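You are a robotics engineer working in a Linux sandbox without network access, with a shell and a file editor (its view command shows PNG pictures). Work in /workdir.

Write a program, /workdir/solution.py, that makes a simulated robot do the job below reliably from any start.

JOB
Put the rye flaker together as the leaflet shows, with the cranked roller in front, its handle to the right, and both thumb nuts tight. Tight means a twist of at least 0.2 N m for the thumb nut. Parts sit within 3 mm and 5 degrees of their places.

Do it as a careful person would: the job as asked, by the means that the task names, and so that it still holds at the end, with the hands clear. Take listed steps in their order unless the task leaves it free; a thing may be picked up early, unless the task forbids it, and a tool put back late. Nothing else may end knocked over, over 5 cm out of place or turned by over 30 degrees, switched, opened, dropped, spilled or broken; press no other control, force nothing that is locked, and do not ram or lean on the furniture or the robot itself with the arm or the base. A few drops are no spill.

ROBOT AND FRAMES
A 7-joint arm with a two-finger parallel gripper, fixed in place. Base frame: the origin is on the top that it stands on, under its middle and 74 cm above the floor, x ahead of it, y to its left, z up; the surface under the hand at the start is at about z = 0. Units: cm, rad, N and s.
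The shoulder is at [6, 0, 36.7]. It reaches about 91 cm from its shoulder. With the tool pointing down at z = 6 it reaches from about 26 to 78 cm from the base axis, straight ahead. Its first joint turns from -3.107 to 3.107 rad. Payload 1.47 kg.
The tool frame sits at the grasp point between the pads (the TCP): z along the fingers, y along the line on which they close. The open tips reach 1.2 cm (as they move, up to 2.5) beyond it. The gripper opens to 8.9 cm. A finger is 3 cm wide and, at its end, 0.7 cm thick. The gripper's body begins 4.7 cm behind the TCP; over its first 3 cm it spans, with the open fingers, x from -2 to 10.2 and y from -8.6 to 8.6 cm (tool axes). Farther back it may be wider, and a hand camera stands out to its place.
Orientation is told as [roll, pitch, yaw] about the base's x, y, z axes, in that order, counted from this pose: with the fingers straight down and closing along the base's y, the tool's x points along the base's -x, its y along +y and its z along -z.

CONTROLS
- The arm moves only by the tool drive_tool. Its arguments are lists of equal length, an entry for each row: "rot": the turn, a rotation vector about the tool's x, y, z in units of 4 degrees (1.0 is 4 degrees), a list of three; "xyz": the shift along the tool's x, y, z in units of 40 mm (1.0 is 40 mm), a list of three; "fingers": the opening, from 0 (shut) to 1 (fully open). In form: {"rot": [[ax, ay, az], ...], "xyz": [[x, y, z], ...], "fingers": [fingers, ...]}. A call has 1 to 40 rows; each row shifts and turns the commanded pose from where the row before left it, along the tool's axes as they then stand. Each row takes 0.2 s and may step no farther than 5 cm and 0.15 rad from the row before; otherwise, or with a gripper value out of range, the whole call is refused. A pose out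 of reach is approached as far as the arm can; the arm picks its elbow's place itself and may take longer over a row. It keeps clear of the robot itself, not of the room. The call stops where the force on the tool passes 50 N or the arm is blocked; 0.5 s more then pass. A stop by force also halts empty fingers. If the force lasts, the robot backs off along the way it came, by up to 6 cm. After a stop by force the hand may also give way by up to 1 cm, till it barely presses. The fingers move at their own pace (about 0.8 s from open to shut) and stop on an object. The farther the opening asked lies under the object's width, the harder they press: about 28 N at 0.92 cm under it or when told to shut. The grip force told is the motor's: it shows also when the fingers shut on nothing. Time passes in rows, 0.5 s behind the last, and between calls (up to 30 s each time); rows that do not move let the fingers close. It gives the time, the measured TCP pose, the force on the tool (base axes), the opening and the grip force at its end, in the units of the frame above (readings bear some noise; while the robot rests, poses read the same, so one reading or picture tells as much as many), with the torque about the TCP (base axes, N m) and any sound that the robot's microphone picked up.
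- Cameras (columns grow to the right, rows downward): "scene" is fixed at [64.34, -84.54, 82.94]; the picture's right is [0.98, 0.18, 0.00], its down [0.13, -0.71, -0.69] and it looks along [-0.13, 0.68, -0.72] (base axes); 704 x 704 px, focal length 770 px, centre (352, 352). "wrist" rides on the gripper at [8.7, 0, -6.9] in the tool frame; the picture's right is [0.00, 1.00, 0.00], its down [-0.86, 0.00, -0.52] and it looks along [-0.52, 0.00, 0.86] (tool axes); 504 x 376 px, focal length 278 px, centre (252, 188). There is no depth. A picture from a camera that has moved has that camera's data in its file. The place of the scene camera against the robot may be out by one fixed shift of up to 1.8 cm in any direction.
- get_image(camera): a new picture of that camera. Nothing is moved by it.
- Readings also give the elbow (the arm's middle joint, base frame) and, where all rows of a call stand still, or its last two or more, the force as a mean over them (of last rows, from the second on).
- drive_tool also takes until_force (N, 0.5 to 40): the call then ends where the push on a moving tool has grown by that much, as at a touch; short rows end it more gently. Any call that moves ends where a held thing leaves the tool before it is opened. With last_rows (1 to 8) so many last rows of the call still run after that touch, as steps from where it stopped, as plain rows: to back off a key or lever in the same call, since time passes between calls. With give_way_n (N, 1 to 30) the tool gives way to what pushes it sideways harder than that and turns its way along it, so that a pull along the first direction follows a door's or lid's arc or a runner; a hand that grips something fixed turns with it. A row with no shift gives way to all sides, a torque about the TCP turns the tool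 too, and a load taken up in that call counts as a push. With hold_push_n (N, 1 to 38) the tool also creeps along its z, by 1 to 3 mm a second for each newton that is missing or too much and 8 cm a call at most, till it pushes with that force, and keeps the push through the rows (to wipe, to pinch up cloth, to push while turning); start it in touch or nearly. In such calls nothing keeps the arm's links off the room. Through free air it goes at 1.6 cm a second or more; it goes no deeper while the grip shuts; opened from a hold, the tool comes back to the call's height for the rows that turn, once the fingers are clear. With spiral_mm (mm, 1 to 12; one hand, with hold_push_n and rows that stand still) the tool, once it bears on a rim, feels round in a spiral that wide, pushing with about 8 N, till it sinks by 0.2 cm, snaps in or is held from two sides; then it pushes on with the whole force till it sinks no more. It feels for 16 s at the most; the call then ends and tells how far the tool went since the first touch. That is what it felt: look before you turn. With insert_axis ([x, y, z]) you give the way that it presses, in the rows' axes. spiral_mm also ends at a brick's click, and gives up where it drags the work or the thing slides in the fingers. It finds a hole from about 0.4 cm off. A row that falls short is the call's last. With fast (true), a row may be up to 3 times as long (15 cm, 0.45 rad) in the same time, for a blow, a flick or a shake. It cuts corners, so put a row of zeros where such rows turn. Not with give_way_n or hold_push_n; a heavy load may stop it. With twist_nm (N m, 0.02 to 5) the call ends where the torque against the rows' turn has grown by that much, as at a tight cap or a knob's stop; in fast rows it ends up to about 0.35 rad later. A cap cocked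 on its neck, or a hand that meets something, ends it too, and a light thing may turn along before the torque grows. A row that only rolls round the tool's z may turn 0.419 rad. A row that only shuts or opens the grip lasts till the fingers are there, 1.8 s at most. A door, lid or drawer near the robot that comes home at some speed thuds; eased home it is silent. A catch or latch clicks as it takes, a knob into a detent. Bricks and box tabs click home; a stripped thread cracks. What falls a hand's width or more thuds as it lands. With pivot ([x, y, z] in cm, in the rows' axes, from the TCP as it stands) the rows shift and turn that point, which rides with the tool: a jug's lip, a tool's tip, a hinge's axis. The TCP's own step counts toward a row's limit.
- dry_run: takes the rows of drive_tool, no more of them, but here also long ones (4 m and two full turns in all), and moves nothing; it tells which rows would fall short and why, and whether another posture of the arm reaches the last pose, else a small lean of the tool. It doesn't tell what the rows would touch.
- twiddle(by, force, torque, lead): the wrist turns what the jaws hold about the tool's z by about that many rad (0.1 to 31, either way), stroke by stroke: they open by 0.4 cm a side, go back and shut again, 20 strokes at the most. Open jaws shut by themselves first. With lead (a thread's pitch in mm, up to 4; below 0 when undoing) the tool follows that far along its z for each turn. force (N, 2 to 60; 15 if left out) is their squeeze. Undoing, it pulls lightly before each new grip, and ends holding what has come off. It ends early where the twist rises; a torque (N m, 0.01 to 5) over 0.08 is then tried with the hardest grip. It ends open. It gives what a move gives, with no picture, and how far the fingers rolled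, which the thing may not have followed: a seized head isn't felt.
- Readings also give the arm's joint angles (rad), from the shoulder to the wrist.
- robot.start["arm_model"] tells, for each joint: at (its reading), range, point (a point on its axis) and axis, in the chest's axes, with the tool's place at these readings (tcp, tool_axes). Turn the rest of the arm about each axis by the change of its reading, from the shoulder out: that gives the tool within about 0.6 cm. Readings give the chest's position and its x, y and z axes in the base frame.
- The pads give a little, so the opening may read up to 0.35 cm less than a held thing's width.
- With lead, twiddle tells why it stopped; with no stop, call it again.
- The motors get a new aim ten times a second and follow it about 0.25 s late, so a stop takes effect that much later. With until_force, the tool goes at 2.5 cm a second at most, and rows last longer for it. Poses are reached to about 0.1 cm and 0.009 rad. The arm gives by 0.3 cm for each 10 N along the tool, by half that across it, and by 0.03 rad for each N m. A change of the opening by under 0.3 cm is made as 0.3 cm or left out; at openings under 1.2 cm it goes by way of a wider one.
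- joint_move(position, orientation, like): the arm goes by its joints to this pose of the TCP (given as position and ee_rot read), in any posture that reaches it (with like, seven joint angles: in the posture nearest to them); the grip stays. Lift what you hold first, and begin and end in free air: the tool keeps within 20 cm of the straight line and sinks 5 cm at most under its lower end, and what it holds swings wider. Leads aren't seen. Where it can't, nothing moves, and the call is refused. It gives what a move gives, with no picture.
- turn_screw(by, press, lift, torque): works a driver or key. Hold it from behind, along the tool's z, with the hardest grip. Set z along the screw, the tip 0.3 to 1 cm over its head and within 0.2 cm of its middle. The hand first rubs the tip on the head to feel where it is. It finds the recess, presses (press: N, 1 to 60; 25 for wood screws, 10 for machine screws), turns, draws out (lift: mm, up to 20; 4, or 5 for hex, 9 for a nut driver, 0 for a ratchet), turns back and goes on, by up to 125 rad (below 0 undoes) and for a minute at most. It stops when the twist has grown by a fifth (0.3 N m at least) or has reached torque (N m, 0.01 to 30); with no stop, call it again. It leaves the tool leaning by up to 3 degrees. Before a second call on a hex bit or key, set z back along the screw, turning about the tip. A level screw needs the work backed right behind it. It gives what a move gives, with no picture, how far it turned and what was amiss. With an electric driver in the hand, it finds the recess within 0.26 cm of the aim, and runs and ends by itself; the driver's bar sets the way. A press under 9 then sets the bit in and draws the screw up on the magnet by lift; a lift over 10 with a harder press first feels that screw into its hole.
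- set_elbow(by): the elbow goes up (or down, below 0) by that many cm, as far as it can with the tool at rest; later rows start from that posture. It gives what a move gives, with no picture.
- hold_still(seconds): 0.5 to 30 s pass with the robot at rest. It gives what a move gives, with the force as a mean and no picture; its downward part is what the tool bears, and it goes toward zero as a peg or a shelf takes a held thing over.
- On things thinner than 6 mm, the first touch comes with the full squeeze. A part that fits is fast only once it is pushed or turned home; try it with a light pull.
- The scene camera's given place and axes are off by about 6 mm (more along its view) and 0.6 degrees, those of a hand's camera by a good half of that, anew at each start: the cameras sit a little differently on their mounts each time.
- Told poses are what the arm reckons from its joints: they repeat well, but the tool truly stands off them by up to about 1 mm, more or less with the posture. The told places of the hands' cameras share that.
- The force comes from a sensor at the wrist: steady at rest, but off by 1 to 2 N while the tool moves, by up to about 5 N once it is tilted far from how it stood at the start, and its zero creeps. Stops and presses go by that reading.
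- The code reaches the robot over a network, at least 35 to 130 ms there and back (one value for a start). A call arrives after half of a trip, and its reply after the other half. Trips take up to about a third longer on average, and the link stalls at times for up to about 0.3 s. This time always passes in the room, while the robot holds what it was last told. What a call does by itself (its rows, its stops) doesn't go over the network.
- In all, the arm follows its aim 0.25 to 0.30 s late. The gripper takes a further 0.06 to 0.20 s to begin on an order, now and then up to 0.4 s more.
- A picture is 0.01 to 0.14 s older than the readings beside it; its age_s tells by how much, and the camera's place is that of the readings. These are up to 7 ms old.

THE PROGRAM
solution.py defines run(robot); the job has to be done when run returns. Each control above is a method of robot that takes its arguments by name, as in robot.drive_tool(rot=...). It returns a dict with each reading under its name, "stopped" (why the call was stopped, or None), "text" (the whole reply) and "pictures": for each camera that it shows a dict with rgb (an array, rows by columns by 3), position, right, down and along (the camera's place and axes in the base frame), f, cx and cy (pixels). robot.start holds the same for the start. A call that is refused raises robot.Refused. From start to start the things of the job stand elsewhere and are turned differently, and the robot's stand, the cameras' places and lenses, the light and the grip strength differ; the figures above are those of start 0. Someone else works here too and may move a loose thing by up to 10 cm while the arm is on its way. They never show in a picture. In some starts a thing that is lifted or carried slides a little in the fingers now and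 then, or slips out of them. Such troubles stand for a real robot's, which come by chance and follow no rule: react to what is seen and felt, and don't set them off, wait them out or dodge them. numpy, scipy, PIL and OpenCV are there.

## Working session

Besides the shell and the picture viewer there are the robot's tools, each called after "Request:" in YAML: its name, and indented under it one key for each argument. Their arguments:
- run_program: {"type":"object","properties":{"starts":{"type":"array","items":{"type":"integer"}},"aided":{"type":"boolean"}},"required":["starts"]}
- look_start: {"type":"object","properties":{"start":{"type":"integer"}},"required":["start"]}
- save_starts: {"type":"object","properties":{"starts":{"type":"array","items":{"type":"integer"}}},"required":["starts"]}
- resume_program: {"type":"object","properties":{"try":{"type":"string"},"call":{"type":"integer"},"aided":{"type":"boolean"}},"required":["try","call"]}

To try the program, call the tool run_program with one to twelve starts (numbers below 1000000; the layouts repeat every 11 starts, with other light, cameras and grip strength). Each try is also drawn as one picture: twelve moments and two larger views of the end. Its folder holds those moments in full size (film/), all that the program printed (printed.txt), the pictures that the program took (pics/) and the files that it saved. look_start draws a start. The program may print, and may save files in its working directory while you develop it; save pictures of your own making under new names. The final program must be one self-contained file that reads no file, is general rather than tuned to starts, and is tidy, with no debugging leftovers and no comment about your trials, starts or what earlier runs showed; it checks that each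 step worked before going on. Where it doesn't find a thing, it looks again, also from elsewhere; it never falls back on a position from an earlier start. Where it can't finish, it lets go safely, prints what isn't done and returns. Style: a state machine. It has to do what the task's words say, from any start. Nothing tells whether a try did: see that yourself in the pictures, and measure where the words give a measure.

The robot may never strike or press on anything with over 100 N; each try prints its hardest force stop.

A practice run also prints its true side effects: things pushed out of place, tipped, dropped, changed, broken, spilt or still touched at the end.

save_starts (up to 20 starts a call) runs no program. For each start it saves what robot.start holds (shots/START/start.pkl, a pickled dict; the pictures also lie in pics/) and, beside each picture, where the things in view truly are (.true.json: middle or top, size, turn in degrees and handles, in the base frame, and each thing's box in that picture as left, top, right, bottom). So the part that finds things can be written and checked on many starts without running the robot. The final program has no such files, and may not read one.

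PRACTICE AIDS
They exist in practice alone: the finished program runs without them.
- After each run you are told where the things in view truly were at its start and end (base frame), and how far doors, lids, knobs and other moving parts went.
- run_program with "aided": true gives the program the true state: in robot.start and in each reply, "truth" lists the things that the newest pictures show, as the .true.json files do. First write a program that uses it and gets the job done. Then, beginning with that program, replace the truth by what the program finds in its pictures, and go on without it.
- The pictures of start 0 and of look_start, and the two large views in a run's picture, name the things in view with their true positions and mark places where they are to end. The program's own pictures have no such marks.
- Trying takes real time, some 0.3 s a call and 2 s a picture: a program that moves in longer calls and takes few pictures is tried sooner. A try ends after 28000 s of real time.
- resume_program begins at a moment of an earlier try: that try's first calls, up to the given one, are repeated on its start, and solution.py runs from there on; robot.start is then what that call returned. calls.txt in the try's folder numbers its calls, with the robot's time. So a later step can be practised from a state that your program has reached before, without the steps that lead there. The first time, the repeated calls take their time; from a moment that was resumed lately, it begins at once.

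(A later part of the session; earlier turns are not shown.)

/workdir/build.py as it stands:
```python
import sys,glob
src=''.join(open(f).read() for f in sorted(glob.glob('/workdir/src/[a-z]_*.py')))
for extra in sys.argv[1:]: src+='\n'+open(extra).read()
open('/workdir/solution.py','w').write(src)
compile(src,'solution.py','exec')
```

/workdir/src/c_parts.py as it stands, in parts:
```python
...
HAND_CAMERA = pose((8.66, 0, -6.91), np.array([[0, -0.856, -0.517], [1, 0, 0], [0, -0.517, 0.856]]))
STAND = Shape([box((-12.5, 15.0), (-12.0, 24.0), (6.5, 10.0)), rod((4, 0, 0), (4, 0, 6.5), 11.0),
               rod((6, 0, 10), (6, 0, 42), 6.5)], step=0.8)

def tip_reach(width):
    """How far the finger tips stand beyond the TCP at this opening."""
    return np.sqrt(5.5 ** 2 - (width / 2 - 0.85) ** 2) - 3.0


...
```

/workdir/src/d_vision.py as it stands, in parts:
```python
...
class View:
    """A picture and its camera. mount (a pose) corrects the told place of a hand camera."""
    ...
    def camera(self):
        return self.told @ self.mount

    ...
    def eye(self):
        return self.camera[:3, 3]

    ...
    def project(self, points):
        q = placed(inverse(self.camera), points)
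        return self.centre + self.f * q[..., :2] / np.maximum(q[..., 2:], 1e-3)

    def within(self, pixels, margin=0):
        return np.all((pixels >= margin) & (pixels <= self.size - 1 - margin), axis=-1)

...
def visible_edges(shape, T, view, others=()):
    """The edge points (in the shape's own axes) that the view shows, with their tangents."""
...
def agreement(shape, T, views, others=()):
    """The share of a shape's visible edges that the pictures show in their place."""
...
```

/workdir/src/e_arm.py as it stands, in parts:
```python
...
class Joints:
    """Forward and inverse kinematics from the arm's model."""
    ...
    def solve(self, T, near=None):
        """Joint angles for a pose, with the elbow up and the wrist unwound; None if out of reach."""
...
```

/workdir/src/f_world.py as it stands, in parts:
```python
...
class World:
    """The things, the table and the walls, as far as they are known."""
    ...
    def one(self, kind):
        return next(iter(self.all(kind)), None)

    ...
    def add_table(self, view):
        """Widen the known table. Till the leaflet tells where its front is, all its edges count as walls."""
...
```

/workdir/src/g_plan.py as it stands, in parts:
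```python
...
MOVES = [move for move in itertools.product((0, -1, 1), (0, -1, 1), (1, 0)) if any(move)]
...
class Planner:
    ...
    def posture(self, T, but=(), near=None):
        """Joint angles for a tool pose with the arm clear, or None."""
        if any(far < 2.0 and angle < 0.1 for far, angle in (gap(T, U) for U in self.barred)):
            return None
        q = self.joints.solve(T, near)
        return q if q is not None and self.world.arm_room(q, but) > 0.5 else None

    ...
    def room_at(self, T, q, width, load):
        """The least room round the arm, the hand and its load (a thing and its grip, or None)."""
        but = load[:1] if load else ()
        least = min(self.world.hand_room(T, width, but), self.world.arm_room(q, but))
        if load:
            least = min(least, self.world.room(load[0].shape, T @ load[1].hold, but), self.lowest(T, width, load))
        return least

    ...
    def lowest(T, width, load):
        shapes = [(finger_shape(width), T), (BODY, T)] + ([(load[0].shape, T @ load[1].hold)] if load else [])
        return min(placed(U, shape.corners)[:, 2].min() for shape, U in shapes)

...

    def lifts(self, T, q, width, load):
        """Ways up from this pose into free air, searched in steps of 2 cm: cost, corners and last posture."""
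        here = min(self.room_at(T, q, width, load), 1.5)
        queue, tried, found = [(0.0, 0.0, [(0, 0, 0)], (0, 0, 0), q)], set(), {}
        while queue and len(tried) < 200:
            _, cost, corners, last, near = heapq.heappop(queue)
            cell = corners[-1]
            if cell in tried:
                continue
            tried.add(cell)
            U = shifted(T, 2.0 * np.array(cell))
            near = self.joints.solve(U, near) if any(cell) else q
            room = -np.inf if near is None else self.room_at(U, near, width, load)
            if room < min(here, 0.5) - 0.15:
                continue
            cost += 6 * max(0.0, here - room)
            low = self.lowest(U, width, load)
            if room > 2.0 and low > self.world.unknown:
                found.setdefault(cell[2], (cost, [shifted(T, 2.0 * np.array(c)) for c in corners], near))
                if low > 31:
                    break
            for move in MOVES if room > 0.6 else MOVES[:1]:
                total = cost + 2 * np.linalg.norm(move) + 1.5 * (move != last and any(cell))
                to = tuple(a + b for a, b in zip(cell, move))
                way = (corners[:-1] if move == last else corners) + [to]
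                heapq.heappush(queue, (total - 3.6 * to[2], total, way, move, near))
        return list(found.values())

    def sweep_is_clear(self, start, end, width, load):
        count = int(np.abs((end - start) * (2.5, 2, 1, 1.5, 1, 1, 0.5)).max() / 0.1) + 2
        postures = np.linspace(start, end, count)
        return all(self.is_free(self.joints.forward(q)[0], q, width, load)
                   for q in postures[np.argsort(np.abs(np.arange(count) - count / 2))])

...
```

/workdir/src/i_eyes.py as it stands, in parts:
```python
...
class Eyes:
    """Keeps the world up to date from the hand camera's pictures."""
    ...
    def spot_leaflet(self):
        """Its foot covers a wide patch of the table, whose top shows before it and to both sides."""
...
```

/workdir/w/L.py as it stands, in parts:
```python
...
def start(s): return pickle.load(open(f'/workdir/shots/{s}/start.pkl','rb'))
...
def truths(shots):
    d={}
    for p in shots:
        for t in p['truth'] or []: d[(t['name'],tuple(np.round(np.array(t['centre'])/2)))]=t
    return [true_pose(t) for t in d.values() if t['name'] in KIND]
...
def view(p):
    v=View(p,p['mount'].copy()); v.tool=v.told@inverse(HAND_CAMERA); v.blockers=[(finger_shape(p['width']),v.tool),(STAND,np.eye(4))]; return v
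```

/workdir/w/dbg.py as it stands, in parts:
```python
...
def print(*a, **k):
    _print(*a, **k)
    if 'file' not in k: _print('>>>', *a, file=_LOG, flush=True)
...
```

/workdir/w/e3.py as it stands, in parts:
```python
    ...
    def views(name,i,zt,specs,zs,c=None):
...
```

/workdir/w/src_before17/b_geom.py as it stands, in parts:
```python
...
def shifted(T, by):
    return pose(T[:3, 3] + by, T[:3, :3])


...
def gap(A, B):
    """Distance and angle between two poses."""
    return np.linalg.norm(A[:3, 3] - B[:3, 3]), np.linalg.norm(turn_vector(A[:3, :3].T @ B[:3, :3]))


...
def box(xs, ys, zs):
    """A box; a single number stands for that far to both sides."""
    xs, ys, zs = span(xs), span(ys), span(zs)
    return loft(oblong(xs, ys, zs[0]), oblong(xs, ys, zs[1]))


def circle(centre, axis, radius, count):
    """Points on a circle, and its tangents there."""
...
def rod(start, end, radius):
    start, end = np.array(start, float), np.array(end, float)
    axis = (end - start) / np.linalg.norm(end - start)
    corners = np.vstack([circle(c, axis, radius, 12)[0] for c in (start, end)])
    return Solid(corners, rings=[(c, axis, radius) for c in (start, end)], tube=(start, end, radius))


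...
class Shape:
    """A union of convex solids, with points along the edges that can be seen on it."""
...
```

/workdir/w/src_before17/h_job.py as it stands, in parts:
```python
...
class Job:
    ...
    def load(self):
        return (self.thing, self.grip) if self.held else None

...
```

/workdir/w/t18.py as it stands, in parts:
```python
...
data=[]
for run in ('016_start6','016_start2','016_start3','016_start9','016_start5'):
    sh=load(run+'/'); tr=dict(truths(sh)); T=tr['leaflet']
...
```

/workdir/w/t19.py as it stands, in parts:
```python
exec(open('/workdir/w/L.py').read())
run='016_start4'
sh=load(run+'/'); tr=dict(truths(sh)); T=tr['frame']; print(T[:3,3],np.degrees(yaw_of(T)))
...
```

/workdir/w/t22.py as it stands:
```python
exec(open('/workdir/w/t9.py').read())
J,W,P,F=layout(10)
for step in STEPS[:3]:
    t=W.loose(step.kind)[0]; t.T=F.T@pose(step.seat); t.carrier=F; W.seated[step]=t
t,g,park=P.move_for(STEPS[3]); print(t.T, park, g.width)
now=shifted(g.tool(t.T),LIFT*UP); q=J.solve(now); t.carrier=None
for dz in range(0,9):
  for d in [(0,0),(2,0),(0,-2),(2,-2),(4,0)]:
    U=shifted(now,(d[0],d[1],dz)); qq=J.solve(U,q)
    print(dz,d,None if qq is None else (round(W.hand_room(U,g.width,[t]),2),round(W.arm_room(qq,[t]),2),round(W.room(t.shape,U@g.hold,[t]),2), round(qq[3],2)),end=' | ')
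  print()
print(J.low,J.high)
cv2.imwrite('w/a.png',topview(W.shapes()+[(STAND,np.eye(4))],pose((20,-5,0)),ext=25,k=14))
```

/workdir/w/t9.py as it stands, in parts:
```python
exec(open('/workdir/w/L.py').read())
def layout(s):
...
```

View /workdir/w/a.png

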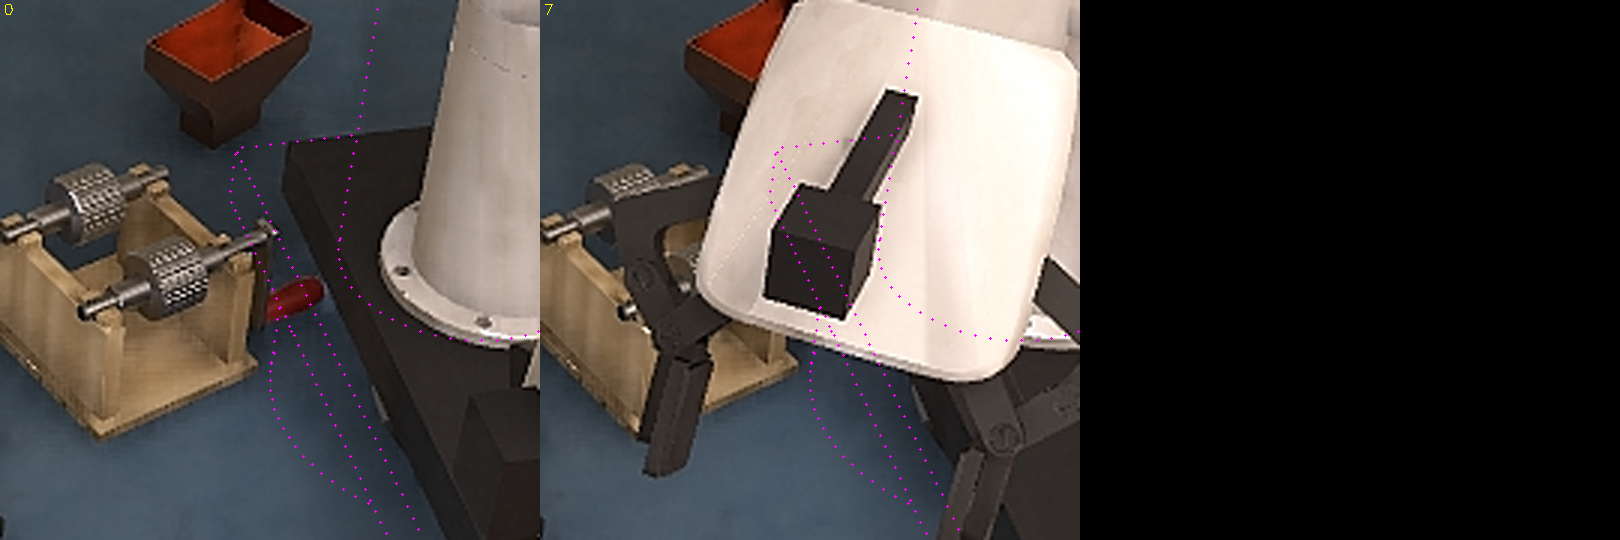

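```bash
cd /workdir && cat > w/t23.py <<'E'
exec(open('/workdir/w/L.py').read())
ims=[]
S2=Shape([box((-12.5, 12.5), (-12.0, 24.0), (6.5, 10.0)), rod((0, 0, 0), (0, 0, 6.5), 11.0),
               rod((6, 0, 10), (6, 0, 42), 5.5)], step=0.5)
for run in ['016_start10','016_start2','016_start9','016_start6','016_start4','016_start7']:
  try: sh=load(run+'/')
  except Exception as e: continue
  for i,p in enumerate(sh):
    v=View(p,p['mount'].copy())
    for c in ([12.,-11,8],[12,23,8],[12,6,8]):
      px=v.project(np.array([c]))
      if v.within(px,50)[0] and (np.array(c)-v.eye)@v.camera[:3,2]>0:
        print(run,i,p['tag'],v.eye,c)
        k=1.1
        im=cv2.resize(np.ascontiguousarray((np.sqrt(v.rgb[:,:,::-1]/255)*255).astype(np.uint8)),None,fx=k,fy=k,interpolation=cv2.INTER_CUBIC)
        P,_=visible_edges(S2,np.eye(4),v)
        for a in (v.project(P)+.5)*k-.5: cv2.circle(im,(int(a[0]),int(a[1])),1,(255,0,255),-1)
        cv2.putText(im,run+' '+str(i),(3,14),0,.5,(0,255,255)); ims.append(im); break
ims=ims[::max(1,len(ims)//9)][:9]
while len(ims)%3: ims.append(ims[0]*0)
cv2.imwrite('w/a.png',np.vstack([np.hstack(ims[i:i+3]) for i in range(0,len(ims),3)]))
E
python3 w/t23.py | head -40
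```

```text
016_start10 0 6 survey [42.36 30.36 42.7 ] [12, 23, 8]
016_start10 1 9 survey [11.57 29.73 46.15] [12, 23, 8]
016_start10 2 12 survey [53.42 -0.33 42.72] [12.0, -11, 8]
016_start10 3 15 survey [ 41.99 -30.82  42.73] [12.0, -11, 8]
016_start10 4 18 survey [ 13.89 -46.86  42.67] [12.0, -11, 8]
016_start10 5 21 survey [  6.   -34.53  42.74] [12.0, -11, 8]
016_start10 31 167 reach [ 27.7  -18.1   21.21] [12.0, -11, 8]
016_start10 32 172 take [ 26.63 -15.98  14.67] [12, 6, 8]
016_start2 0 7 survey [53.65 -0.01 42.78] [12.0, -11, 8]
016_start2 1 10 survey [ 42.51 -30.63  42.76] [12.0, -11, 8]
016_start2 2 13 survey [ 25.68 -39.61  42.73] [12.0, -11, 8]
016_start2 9 34 survey [42.36 30.77 42.75] [12, 23, 8]
016_start2 18 63 gather [30.64 33.78 45.28] [12, 23, 8]
016_start2 68 328 reach [27.97 11.22 13.9 ] [12.0, -11, 8]
016_start9 0 7 survey [53.92 -0.1  42.46] [12.0, -11, 8]
016_start9 1 10 survey [ 42.46 -31.04  42.37] [12.0, -11, 8]
016_start9 6 25 survey [42.6  30.84 42.51] [12, 23, 8]
016_start9 7 28 survey [11.03 29.66 46.07] [12, 23, 8]
016_start9 45 211 reach [32.43  1.78 13.37] [12, 6, 8]
016_start6 0 7 survey [ 48.4  -12.71  42.7 ] [12.0, -11, 8]
016_start6 1 10 survey [ 42.5  -30.85  42.69] [12.0, -11, 8]
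016_start6 2 13 survey [ 14.16 -47.1   42.66] [12.0, -11, 8]
016_start6 3 16 survey [-18.07 -41.26  42.66] [12.0, -11, 8]
016_start6 24 84 survey [ -4.06 -20.03  45.23] [12.0, -11, 8]
016_start6 25 88 survey [ -2.52 -20.75  45.23] [12.0, -11, 8]
016_start6 26 92 survey [ 13.33 -21.19  45.27] [12.0, -11, 8]
016_start6 27 95 survey [26.29 -9.51 45.21] [12.0, -11, 8]
016_start4 4 18 survey [ 42.36 -30.41  42.76] [12.0, -11, 8]
016_start4 5 21 survey [53.47 -0.01 42.79] [12.0, -11, 8]
016_start4 6 24 survey [42.33 30.66 42.73] [12, 23, 8]
016_start4 8 31 survey [ 25.6  -39.2   42.75] [12.0, -11, 8]
016_start7 0 6 survey [ 42.29 -31.21  42.21] [12.0, -11, 8]
016_start7 1 9 survey [ 48.13 -13.05  42.2 ] [12.0, -11, 8]
016_start7 7 27 survey [ 13.7  -47.16  42.29] [12.0, -11, 8]
016_start7 8 30 survey [ -4.88 -43.25  42.17] [12.0, -11, 8]
```

View /workdir/w/a.png

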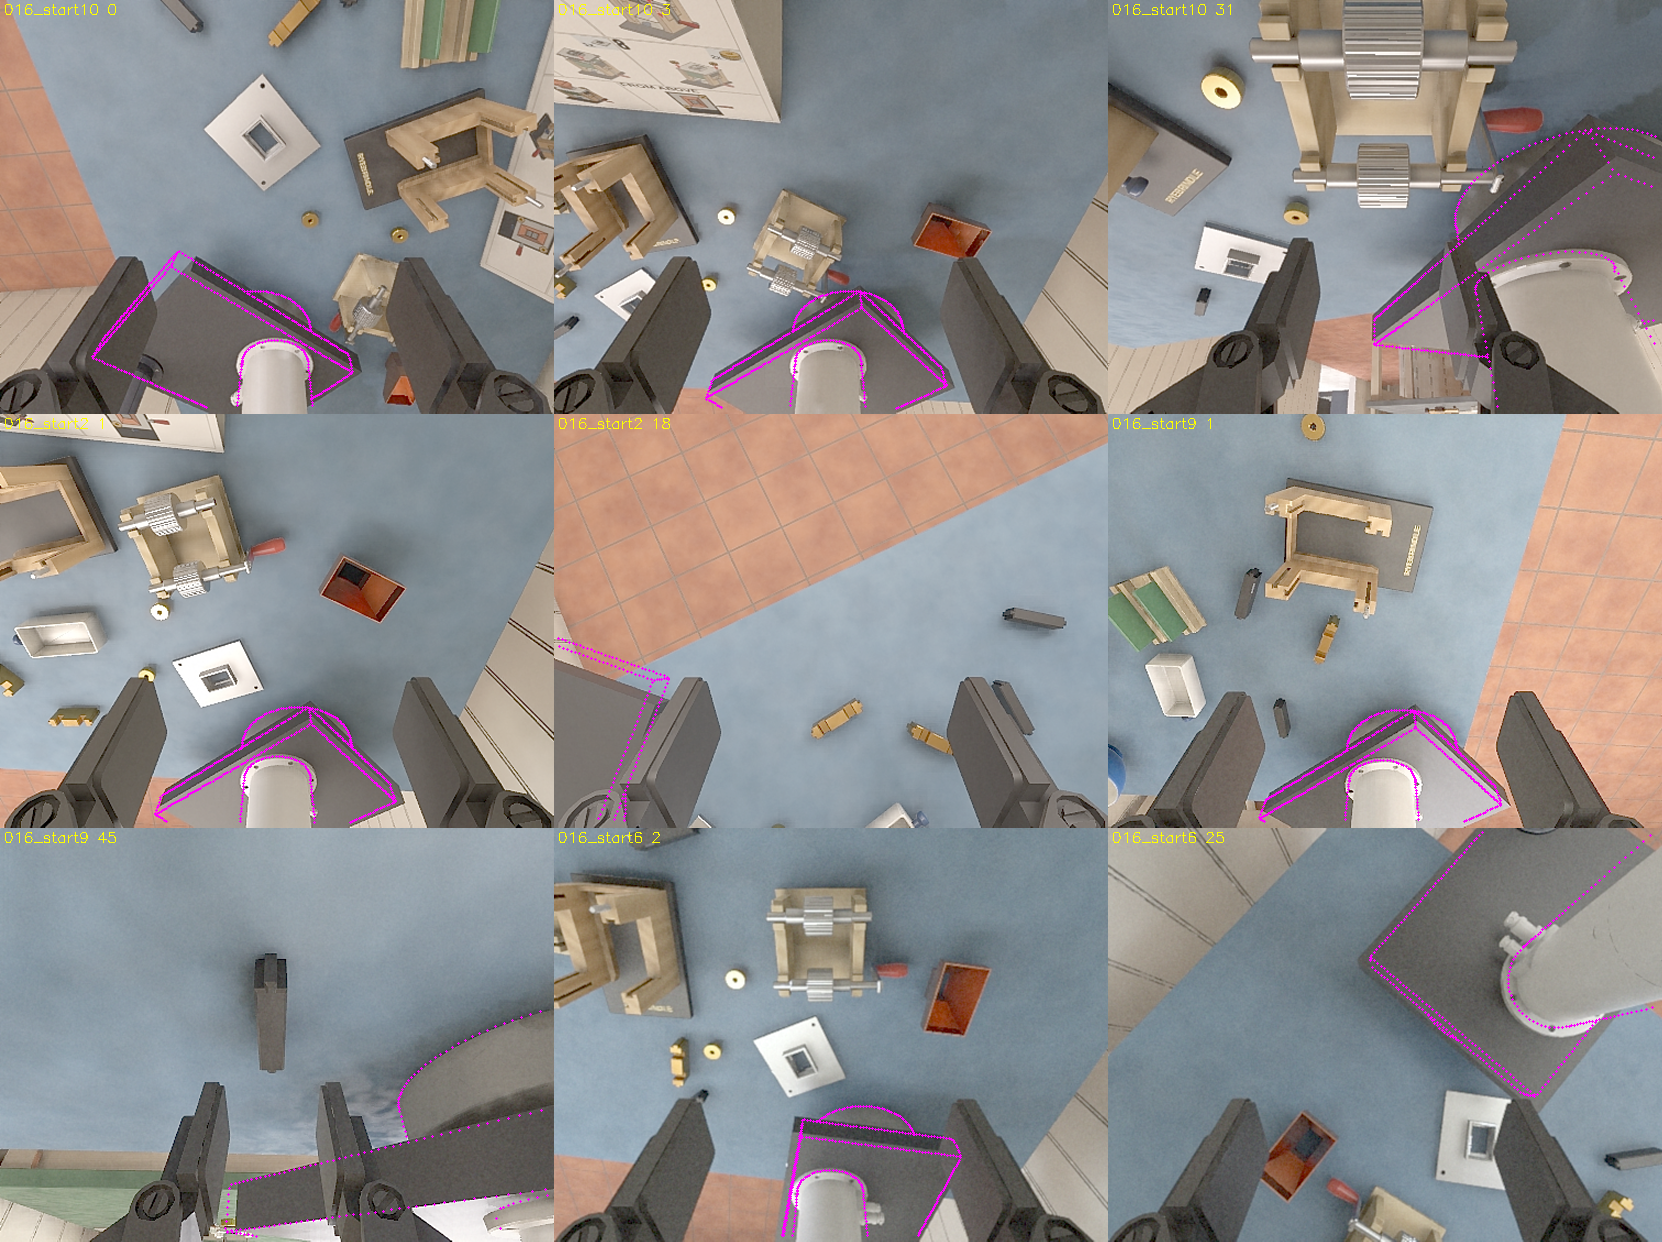

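```bash
cd /workdir && cat > w/t23.py <<'E'
exec(open('/workdir/w/L.py').read())
def mk(p): return Shape([box((p[0],p[1]), (p[2],p[3]), (p[4],p[5])), rod((0, 0, 0), (0, 0, p[4]), p[6]), rod((6, 0, p[5]), (6, 0, p[5]+1), 6.0),rod((6, 0, 11), (6, 0, 42), 4.8)], step=0.7)
for run in ['016_start10','016_start2','016_start9','016_start6','016_start4','016_start7']:
  sh=load(run+'/'); vs=[]
  for i,p in enumerate(sh):
    v=view(p); v.blockers=v.blockers[:1]
    if len(visible_edges(mk([-13,12.4,-12.5,22.5,6.5,10,11]),np.eye(4),v)[0])>40: vs.append(v)
  par=np.array([-13.3,12.4,-12.7,22.5,6.5,10,11])
  for st in (0.4,0.2,0.1):
    for k in range(7):
      c=[]
      for d in (-2,-1,0,1,2):
        q=par.copy(); q[k]+=d*st; c.append((agreement(mk(q),np.eye(4),vs)-1e-4*abs(d),d))
      par[k]+=max(c)[1]*st
  print(run,len(vs),par,max(c)[0])
E
python3 w/t23.py | head -40
```

```text
016_start10 8 [-14.   13.2 -12.6  21.5   6.2   9.7  10.9] 0.6130984533156518
016_start2 6 [-13.8  13.7 -13.   21.6   6.7  10.   10.9] 0.82134083578698
016_start9 20 [-14.1  13.5 -13.1  21.5   6.5   9.9  11. ] 0.8012683951065146
016_start6 9 [-13.6  12.5 -12.9  21.7   6.7  10.   11. ] 0.4200582128779493
016_start4 4 [-14.4  13.5 -12.8  22.4   6.6  10.   10.9] 0.6788222085036466
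016_start7 4 [-13.3  13.8 -12.7  22.1   6.6  10.1  10.8] 0.6858498117126784
```

```bash
cd /workdir && python3 - <<'E'
import re
s=open('src/c_parts.py').read()
old=s[s.index("STAND = Shape("):s.index("def tip_reach")]
s=s.replace(old,"""STAND = Shape([box((-14.0, 13.7), (-13.0, 22.0), (6.5, 10.0)), rod((0, 0, 0), (0, 0, 6.5), 11.2),
               rod((6, 0, 10), (6, 0, 42), 6.5)], step=0.8)


""")
open('src/c_parts.py','w').write(s)
s=open('src/g_plan.py').read()
old=s[s.index("    def lifts("):s.index("    def sweep_is_clear")]
new='''    def lifts(self, T, q, width, load):
        """Ways up from this pose into free air, searched on a grid: cost, corners and last posture."""
        here = min(self.room_at(T, q, width, load), 1.5)
        queue, tried, found = [(0.0, 0.0, [(0, 0, 0)], (0, 0, 0), q)], set(), {}
        while queue and len(tried) < 400:
            _, cost, corners, last, near = heapq.heappop(queue)
            cell = corners[-1]
            if cell in tried:
                continue
            tried.add(cell)
            U = shifted(T, cell)
            near = self.joints.solve(U, near) if any(cell) else q
            room = -np.inf if near is None else self.room_at(U, near, width, load)
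            if room < min(here, 0.6) - 0.15:
                continue
            cost += 3 * max(0.0, here - room)
            low = self.lowest(U, width, load)
            if room > 2.0 and low > self.world.unknown:
                found.setdefault(cell[2], (cost, [shifted(T, corner) for corner in corners], near))
                if low > 31:
                    break
            stride = 2 if room > 1.5 else 1
            for move in MOVES if room > 0.6 else MOVES[:1]:
                total = cost + stride * np.linalg.norm(move) + 1.5 * (move != last and any(cell))
                to = tuple(a + stride * b for a, b in zip(cell, move))
                way = (corners[:-1] if move == last else corners) + [to]
                heapq.heappush(queue, (total - 1.8 * to[2], total, way, move, near))
        return list(found.values())

'''
s=s.replace(old,new)
open('src/g_plan.py','w').write(s)
E
cat >> w/t22.py <<'E'
t0=time.time()
for c,cs,qq in P.lifts(now,q,g.width,(t,g)): print(round(c,1),[T[:3,3]-now[:3,3] for T in cs])
print(time.time()-t0)
E
python3 w/t22.py | tail -14
```

```text
[-2.97 -0.6  -2.97  0.75 -2.97 -1.58 -2.97] [2.97 1.98 2.97 3.08 2.97 3.03 2.97]
23.7 [array([0., 0., 0.]), array([0., 4., 0.]), array([2., 6., 0.]), array([ 8., 12.,  6.])]
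27.2 [array([0., 0., 0.]), array([0., 4., 0.]), array([2., 6., 0.]), array([10., 14.,  8.])]
30.6 [array([0., 0., 0.]), array([0., 4., 0.]), array([2., 6., 0.]), array([12., 16., 10.])]
34.1 [array([0., 0., 0.]), array([0., 4., 0.]), array([2., 6., 0.]), array([14., 18., 12.])]
37.6 [array([0., 0., 0.]), array([0., 4., 0.]), array([2., 6., 0.]), array([16., 20., 14.])]
41.0 [array([0., 0., 0.]), array([0., 4., 0.]), array([2., 6., 0.]), array([18., 22., 16.])]
44.5 [array([0., 0., 0.]), array([0., 4., 0.]), array([2., 6., 0.]), array([20., 24., 18.])]
47.9 [array([0., 0., 0.]), array([0., 4., 0.]), array([2., 6., 0.]), array([22., 26., 20.])]
51.4 [array([0., 0., 0.]), array([0., 4., 0.]), array([2., 6., 0.]), array([24., 28., 22.])]
54.9 [array([0., 0., 0.]), array([0., 4., 0.]), array([2., 6., 0.]), array([26., 30., 24.])]
58.3 [array([0., 0., 0.]), array([0., 4., 0.]), array([2., 6., 0.]), array([28., 32., 26.])]
61.8 [array([0., 0., 0.]), array([0., 4., 0.]), array([2., 6., 0.]), array([30., 34., 28.])]
0.7621707916259766
```

```bash
cd /workdir && python3 - <<'E'
s=open('src/g_plan.py').read()
s=s.replace("""                total = cost + stride * np.linalg.norm(move) + 1.5 * (move != last and any(cell))
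""","""                total = cost + stride * np.linalg.norm(move) + (move != last) * (0.5 if move == MOVES[0] else 1.5)
""")
open('src/g_plan.py','w').write(s)
E
python3 w/t22.py | tail -12 | cut -c1-200; python3 build.py w/dbg.py; cat > w/t24.py <<'E'
exec(open('/workdir/w/L.py').read())
class H: pass
for run in sys.argv[1:]:
    sh=load(run+'/'); st=pickle.load(open('/workdir/runs/%s/start.pkl'%run,'rb')); J=Joints(st); W=World(J)
    W.add_table(View(st['pictures']['scene']))
    h=H(); h.world=W; E=Eyes(h)
    for p in sh:
        if p['state']!='survey' or len(E.views)>=14: break
        v=View(p); v.blockers=view(p).blockers; E.views.append(v); W.add_table(v)
    t0=time.time(); E.spot_leaflet()
    tr=[T for k,T in truths(sh) if k=='leaflet']
    L=W.one('leaflet')
    print(run,len(E.views),L and gap(L.T,tr[0]),round(time.time()-t0,1))
E
python3 w/t24.py 016_start6 016_start10 016_start2 016_start9 016_start4 016_start7; ls runs | grep 016
```

```text
27.5 [array([0., 0., 0.]), array([0., 4., 0.]), array([2., 6., 0.]), array([4., 6., 2.]), array([4., 6., 7.]), array([4., 4., 9.])]
30.3 [array([0., 0., 0.]), array([0., 4., 0.]), array([2., 6., 0.]), array([4., 6., 2.]), array([4., 6., 7.]), array([ 4.,  2., 11.])]
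33.1 [array([0., 0., 0.]), array([0., 4., 0.]), array([2., 6., 0.]), array([4., 6., 2.]), array([4., 6., 7.]), array([ 4.,  0., 13.])]
35.9 [array([0., 0., 0.]), array([0., 4., 0.]), array([2., 6., 0.]), array([4., 6., 2.]), array([4., 6., 7.]), array([ 4., -2., 15.])]
38.4 [array([0., 0., 0.]), array([0., 4., 0.]), array([2., 6., 0.]), array([4., 6., 2.]), array([4., 6., 7.]), array([ 4., -2., 15.]), array([ 4., -2., 17.])]
41.3 [array([0., 0., 0.]), array([0., 4., 0.]), array([2., 6., 0.]), array([4., 6., 2.]), array([4., 6., 7.]), array([ 4., -4., 17.]), array([ 4., -4., 19.])]
43.3 [array([0., 0., 0.]), array([0., 4., 0.]), array([2., 6., 0.]), array([4., 6., 2.]), array([4., 6., 7.]), array([ 4., -4., 17.]), array([ 4., -4., 21.])]
45.3 [array([0., 0., 0.]), array([0., 4., 0.]), array([2., 6., 0.]), array([4., 6., 2.]), array([4., 6., 7.]), array([ 4., -4., 17.]), array([ 4., -4., 23.])]
47.3 [array([0., 0., 0.]), array([0., 4., 0.]), array([2., 6., 0.]), array([4., 6., 2.]), array([4., 6., 7.]), array([ 4., -4., 17.]), array([ 4., -4., 25.])]
49.3 [array([0., 0., 0.]), array([0., 4., 0.]), array([2., 6., 0.]), array([4., 6., 2.]), array([4., 6., 7.]), array([ 4., -4., 17.]), array([ 4., -4., 27.])]
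51.3 [array([0., 0., 0.]), array([0., 4., 0.]), array([2., 6., 0.]), array([4., 6., 2.]), array([4., 6., 7.]), array([ 4., -4., 17.]), array([ 4., -4., 29.])]
1.1067185401916504
016_start6 14 (np.float64(0.15526104151717837), np.float64(0.004009068489251298)) 1.1
016_start10 9 (np.float64(0.2445198849716998), np.float64(0.0005529930225814559)) 0.8
016_start2 10 (np.float64(0.14795172681554095), np.float64(0.0031281987136299737)) 1.0
016_start9 9 (np.float64(0.48440202101591884), np.float64(0.002162363940124689)) 0.7
016_start4 10 (np.float64(0.6961387905005247), np.float64(0.014375320588569121)) 1.4
016_start7 9 (np.float64(0.29654720067283663), np.float64(0.002804508458649099)) 1.4
016_start10
016_start2
016_start3
016_start4
016_start5
016_start6
016_start7
016_start9
```

Request:
run_program:
  starts: [10,8,6]
  aided: true

```text
start 10: the program ran to its end; ended at 957 s after 442 calls; force stops 0; side effects: none; picture: runs/017_start10/film.png
truly, at the start (base frame, cm): flaker frame middle [44.6, 5.8, 6.9], turned -118.0 degrees; enamel catcher middle [77.0, 31.1, 1.7], turned 106.0 degrees; bronze bearing middle [65.3, 32.1, 1.5], turned 138.0 degrees; black keeper middle [53.6, 28.5, 1.3], turned -59.0 degrees; green panel middle [55.0, 18.9, 3.3], turned -133.0 degrees; bronze bearing middle [45.6, 30.4, 1.5], turned 84.0 degrees; black keeper middle [37.9, 41.9, 1.3], turned -6.0 degrees; green panel middle [59.1, 15.1, 3.3], turned -133.0 degrees; cranked roller middle [20.0, -6.4, 5.4], turned -158.0 degrees; plain roller middle [25.6, -12.4, 7.8], turned -158.0 degrees; top plate middle [32.2, 24.2, 1.1], turned 171.0 degrees; copper hopper middle [12.6, -28.3, 3.6], turned 121.0 degrees; thumb nut middle [26.9, 10.3, 0.8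], turned -169.0 degrees; thumb nut middle [34.1, -2.8, 0.8], turned -95.0 degrees
truly, at the end (base frame, cm): flaker frame middle [44.6, 5.9, 6.9], turned -118.0 degrees; enamel catcher middle [45.6, 5.3, 3.1], turned -118.0 degrees; green panel middle [42.2, 7.2, 8.8], turned 62.0 degrees; bronze bearing middle [48.7, 8.7, 7.5], turned -118.0 degrees; black keeper middle [48.7, 8.7, 10.3], turned 62.0 degrees; cranked roller middle [43.4, 3.1, 6.1], turned -118.0 degrees; plain roller middle [48.4, 3.9, 8.5], turned 62.0 degrees; top plate middle [46.5, 4.8, 12.7], turned -118.0 degrees; copper hopper middle [46.5, 4.8, 16.0], turned -118.0 degrees; thumb nut middle [49.0, -1.6, 13.2], turned 68.0 degrees; thumb nut middle [44.2, 11.2, 13.2], turned 142.0 degrees; leaflet middle [60.7, -11.2, 13.3], turned -135.0 degrees; roller rest middle [24.2, -8.7, 4.0], turned -158.0 degrees; panel holder middle [57.1, 17.0, 1.1], turned -133.0 degrees
the flaker is together

start 8: the program ran to its end; ended at 1033 s after 488 calls; force stops 0; side effects: none; picture: runs/017_start8/film.png
truly, at the start (base frame, cm): flaker frame middle [42.3, -33.3, 6.9], turned -165.0 degrees; enamel catcher middle [75.0, -45.5, 1.7], turned 161.0 degrees; bronze bearing middle [50.7, -12.0, 1.5], turned -128.0 degrees; black keeper middle [67.0, -30.2, 1.3], turned 125.0 degrees; green panel middle [60.4, -37.7, 3.3], turned -169.0 degrees; bronze bearing middle [61.6, -22.8, 1.5], turned -59.0 degrees; black keeper middle [56.0, -1.6, 1.3], turned 78.0 degrees; green panel middle [61.4, -43.1, 3.3], turned -169.0 degrees; cranked roller middle [15.2, -36.7, 5.4], turned -164.0 degrees; plain roller middle [20.2, -43.3, 7.8], turned -164.0 degrees; top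 plate middle [16.4, -17.3, 1.1], turned -108.0 degrees; copper hopper middle [-2.3, -36.4, 3.6], turned -50.0 degrees; thumb nut middle [24.5, -28.5, 0.8], turned 173.0 degrees; thumb nut middle [30.0, -37.9, 0.8], turned -158.0 degrees; panel holder middle [60.9, -40.4, 1.1], turned -169.0 degrees; roller rest middle [19.1, -39.5, 4.0], turned -164.0 degrees
truly, at the end (base frame, cm): flaker frame middle [42.2, -33.3, 6.9], turned -165.0 degrees; enamel catcher middle [42.5, -34.5, 3.1], turned -166.0 degrees; bronze bearing middle [47.1, -34.4, 7.5], turned 15.0 degrees; black keeper middle [47.1, -34.4, 10.3], turned -166.0 degrees; cranked roller middle [39.4, -34.2, 6.1], turned -166.0 degrees; plain roller middle [43.3, -37.5, 8.5], turned 15.0 degrees; top plate middle [42.9, -35.5, 12.7], turned 15.0 degrees; copper hopper middle [42.9, -35.5, 16.0], turned 14.0 degrees; thumb nut middle [39.7, -41.6, 13.2], turned -18.0 degrees; thumb nut middle [45.9, -29.4, 13.2], turned 16.0 degrees; leaflet middle [37.6, -59.3, 13.3], turned 178.0 degrees; roller rest middle [19.1, -39.5, 4.0], turned -164.0 degrees; panel holder middle [60.9, -40.4, 1.1], turned -169.0 degrees
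trouble: the nut is not in the fingers as it should be
the flaker is together

start 6: the program ran to its end; ended at 1269 s after 610 calls; force stops 0; side effects: none; picture: runs/017_start6/film.png
truly, at the start (base frame, cm): flaker frame middle [38.0, -32.8, 6.9], turned -175.0 degrees; enamel catcher middle [70.1, -37.6, 1.7], turned 58.0 degrees; bronze bearing middle [33.1, -16.2, 1.5], turned -1.0 degrees; black keeper middle [32.0, -7.0, 1.3], turned 139.0 degrees; green panel middle [52.5, -32.6, 3.3], turned 180.0 degrees; bronze bearing middle [72.4, -25.7, 1.5], turned -123.0 degrees; black keeper middle [33.2, -47.5, 1.3], turned 114.0 degrees; green panel middle [52.5, -38.1, 3.3], turned 180.0 degrees; cranked roller middle [10.2, -35.6, 5.4], turned -170.0 degrees; plain roller middle [14.5, -42.7, 7.8], turned -170.0 degrees; top plate middle [14.1, -19.4, 1.1], turned 33.0 degrees; copper hopper middle [-3.8, -35.6, 3.6], turned -178.0 degrees; thumb nut middle [28.1, -19.0, 0.8], turned 79.0 degrees; thumb nut middle [24.8, -31.6, 0.8], turned -77.0 degrees
truly, at the end (base frame, cm): flaker frame middle [38.0, -32.8, 6.9], turned -175.0 degrees; enamel catcher middle [38.0, -34.0, 3.1], turned -175.0 degrees; bronze bearing middle [42.6, -34.7, 7.5], turned -175.0 degrees; green panel middle [37.8, -30.1, 8.8], turned 5.0 degrees; black keeper middle [42.5, -34.7, 10.3], turned -175.0 degrees; cranked roller middle [35.1, -33.3, 6.1], turned -175.0 degrees; plain roller middle [38.4, -37.1, 8.5], turned 5.0 degrees; top plate middle [38.2, -35.0, 12.7], turned -175.0 degrees; copper hopper middle [38.2, -35.0, 16.0], turned 5.0 degrees; thumb nut middle [34.1, -40.6, 13.2], turned -71.0 degrees; thumb nut middle [42.2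, -29.6, 13.2], turned 104.0 degrees; leaflet middle [38.7, -61.1, 13.3], turned -180.0 degrees; roller rest middle [13.8, -38.8, 4.0], turned -170.0 degrees; panel holder middle [52.5, -35.3, 1.1], turned 180.0 degrees
trouble: the catcher stops 0.4 cm short of its place
trouble: the panel stops 0.6 cm short of its place
the flaker is together
```

View /workdir/runs/017_start10/film.png

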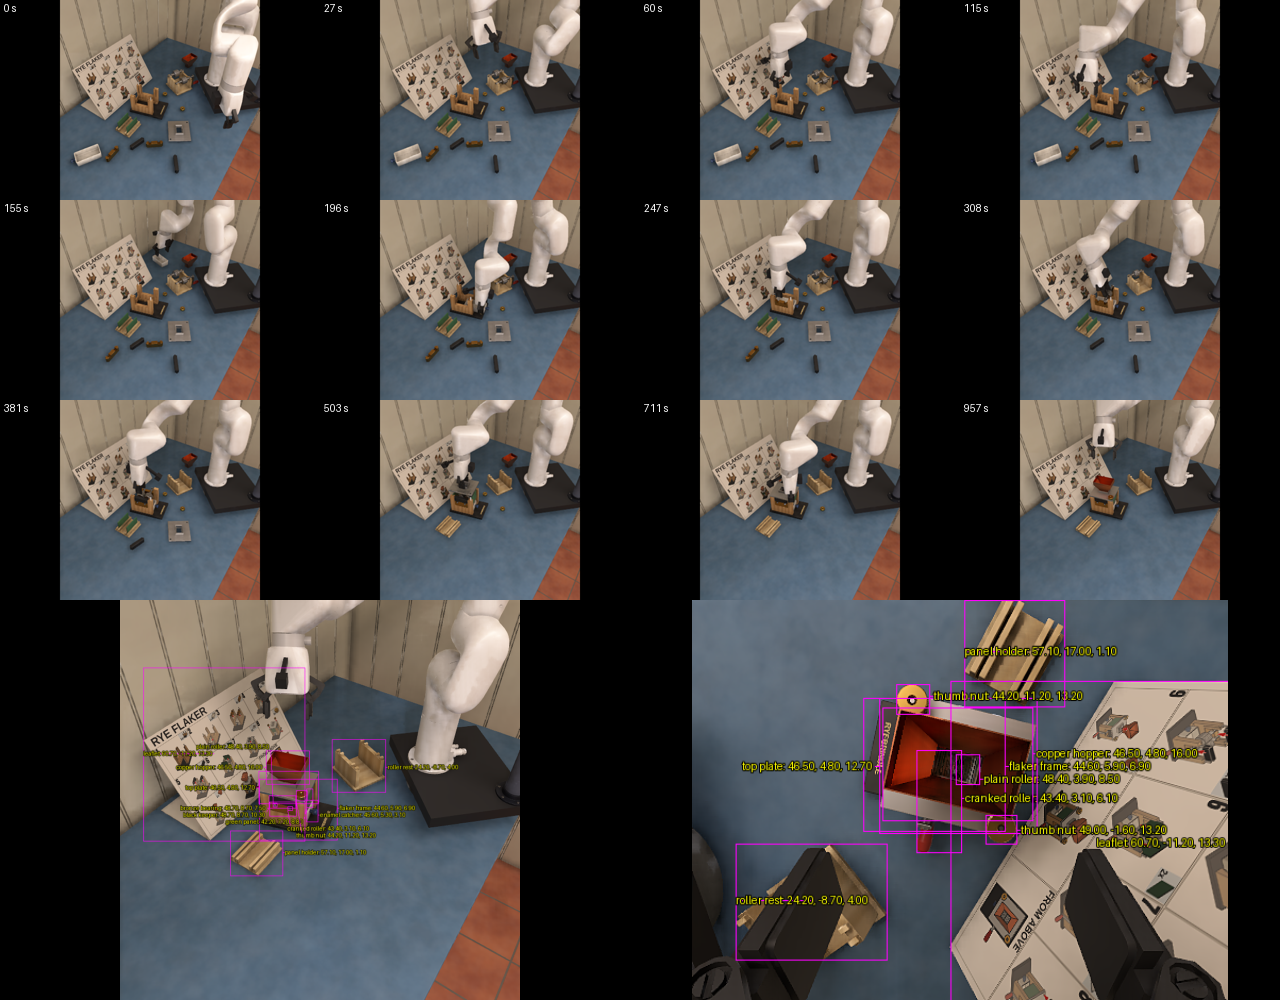

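```bash
cd /workdir && for r in 10 8 6; do echo "--- $r"; grep -E "^==|>>>|cpu" runs/017_start$r/log.txt | awk '{printf "%s ", ($1=="==" ? $2 : "[" $0 "]")} END {print ""}'; done
```

```text
--- 10
rise survey [   cpu 14.9] calibrate find [   cpu 27.5] plan [   cpu 6.8] reach take park [   cpu 6.1] plan [   cpu 3.6] reach take carry align slide push check plan reach take carry align insert check plan reach take carry align insert check plan reach take carry align insert check plan reach take carry align insert check plan reach take carry align insert check plan reach take carry align insert check plan reach take carry align insert check plan reach take carry align insert check plan reach take carry align insert check plan reach take carry align screw check plan reach take carry align screw check plan reach take carry align insert check inspect [>>> the flaker is together] 
--- 8
rise survey [   cpu 8.4] calibrate find [   cpu 31.5] plan [   cpu 4.3] reach take park [   cpu 4.4] plan [   cpu 3.1] reach take carry align back_out carry align slide push check plan reach take carry align insert check plan reach take carry align insert check plan reach take carry align insert check plan reach take carry align insert check plan reach take carry align insert check plan reach take carry align insert check plan reach take carry align insert check plan reach take carry align insert check plan reach take carry align insert check plan reach plan reach take [>>> trouble: the nut is not in the fingers as it should be] recover plan reach plan reach take carry align screw check plan reach take carry align screw check plan reach take carry align insert check inspect [>>> the flaker is together] 
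--- 6
rise survey [   cpu 15.9] calibrate find [   cpu 30.6] plan [   cpu 5.9] reach take park plan [   cpu 3.5] reach take carry align back_out carry align slide [>>> trouble: the catcher stops 0.4 cm short of its place] recover back_out park [   cpu 4.3] plan [   cpu 4.2] reach take carry align slide push check plan reach take carry align insert check plan reach take carry align insert check plan reach take carry align insert check plan reach take carry align insert check plan reach take carry align insert check plan reach take carry align insert check plan reach take carry align insert check plan reach take carry align insert [>>> trouble: the panel stops 0.6 cm short of its place] recover back_out carry align insert check plan reach take carry align insert check plan reach take carry align screw check plan reach plan reach take carry align screw check plan reach take carry align insert check inspect [>>> the flaker is together] 
```

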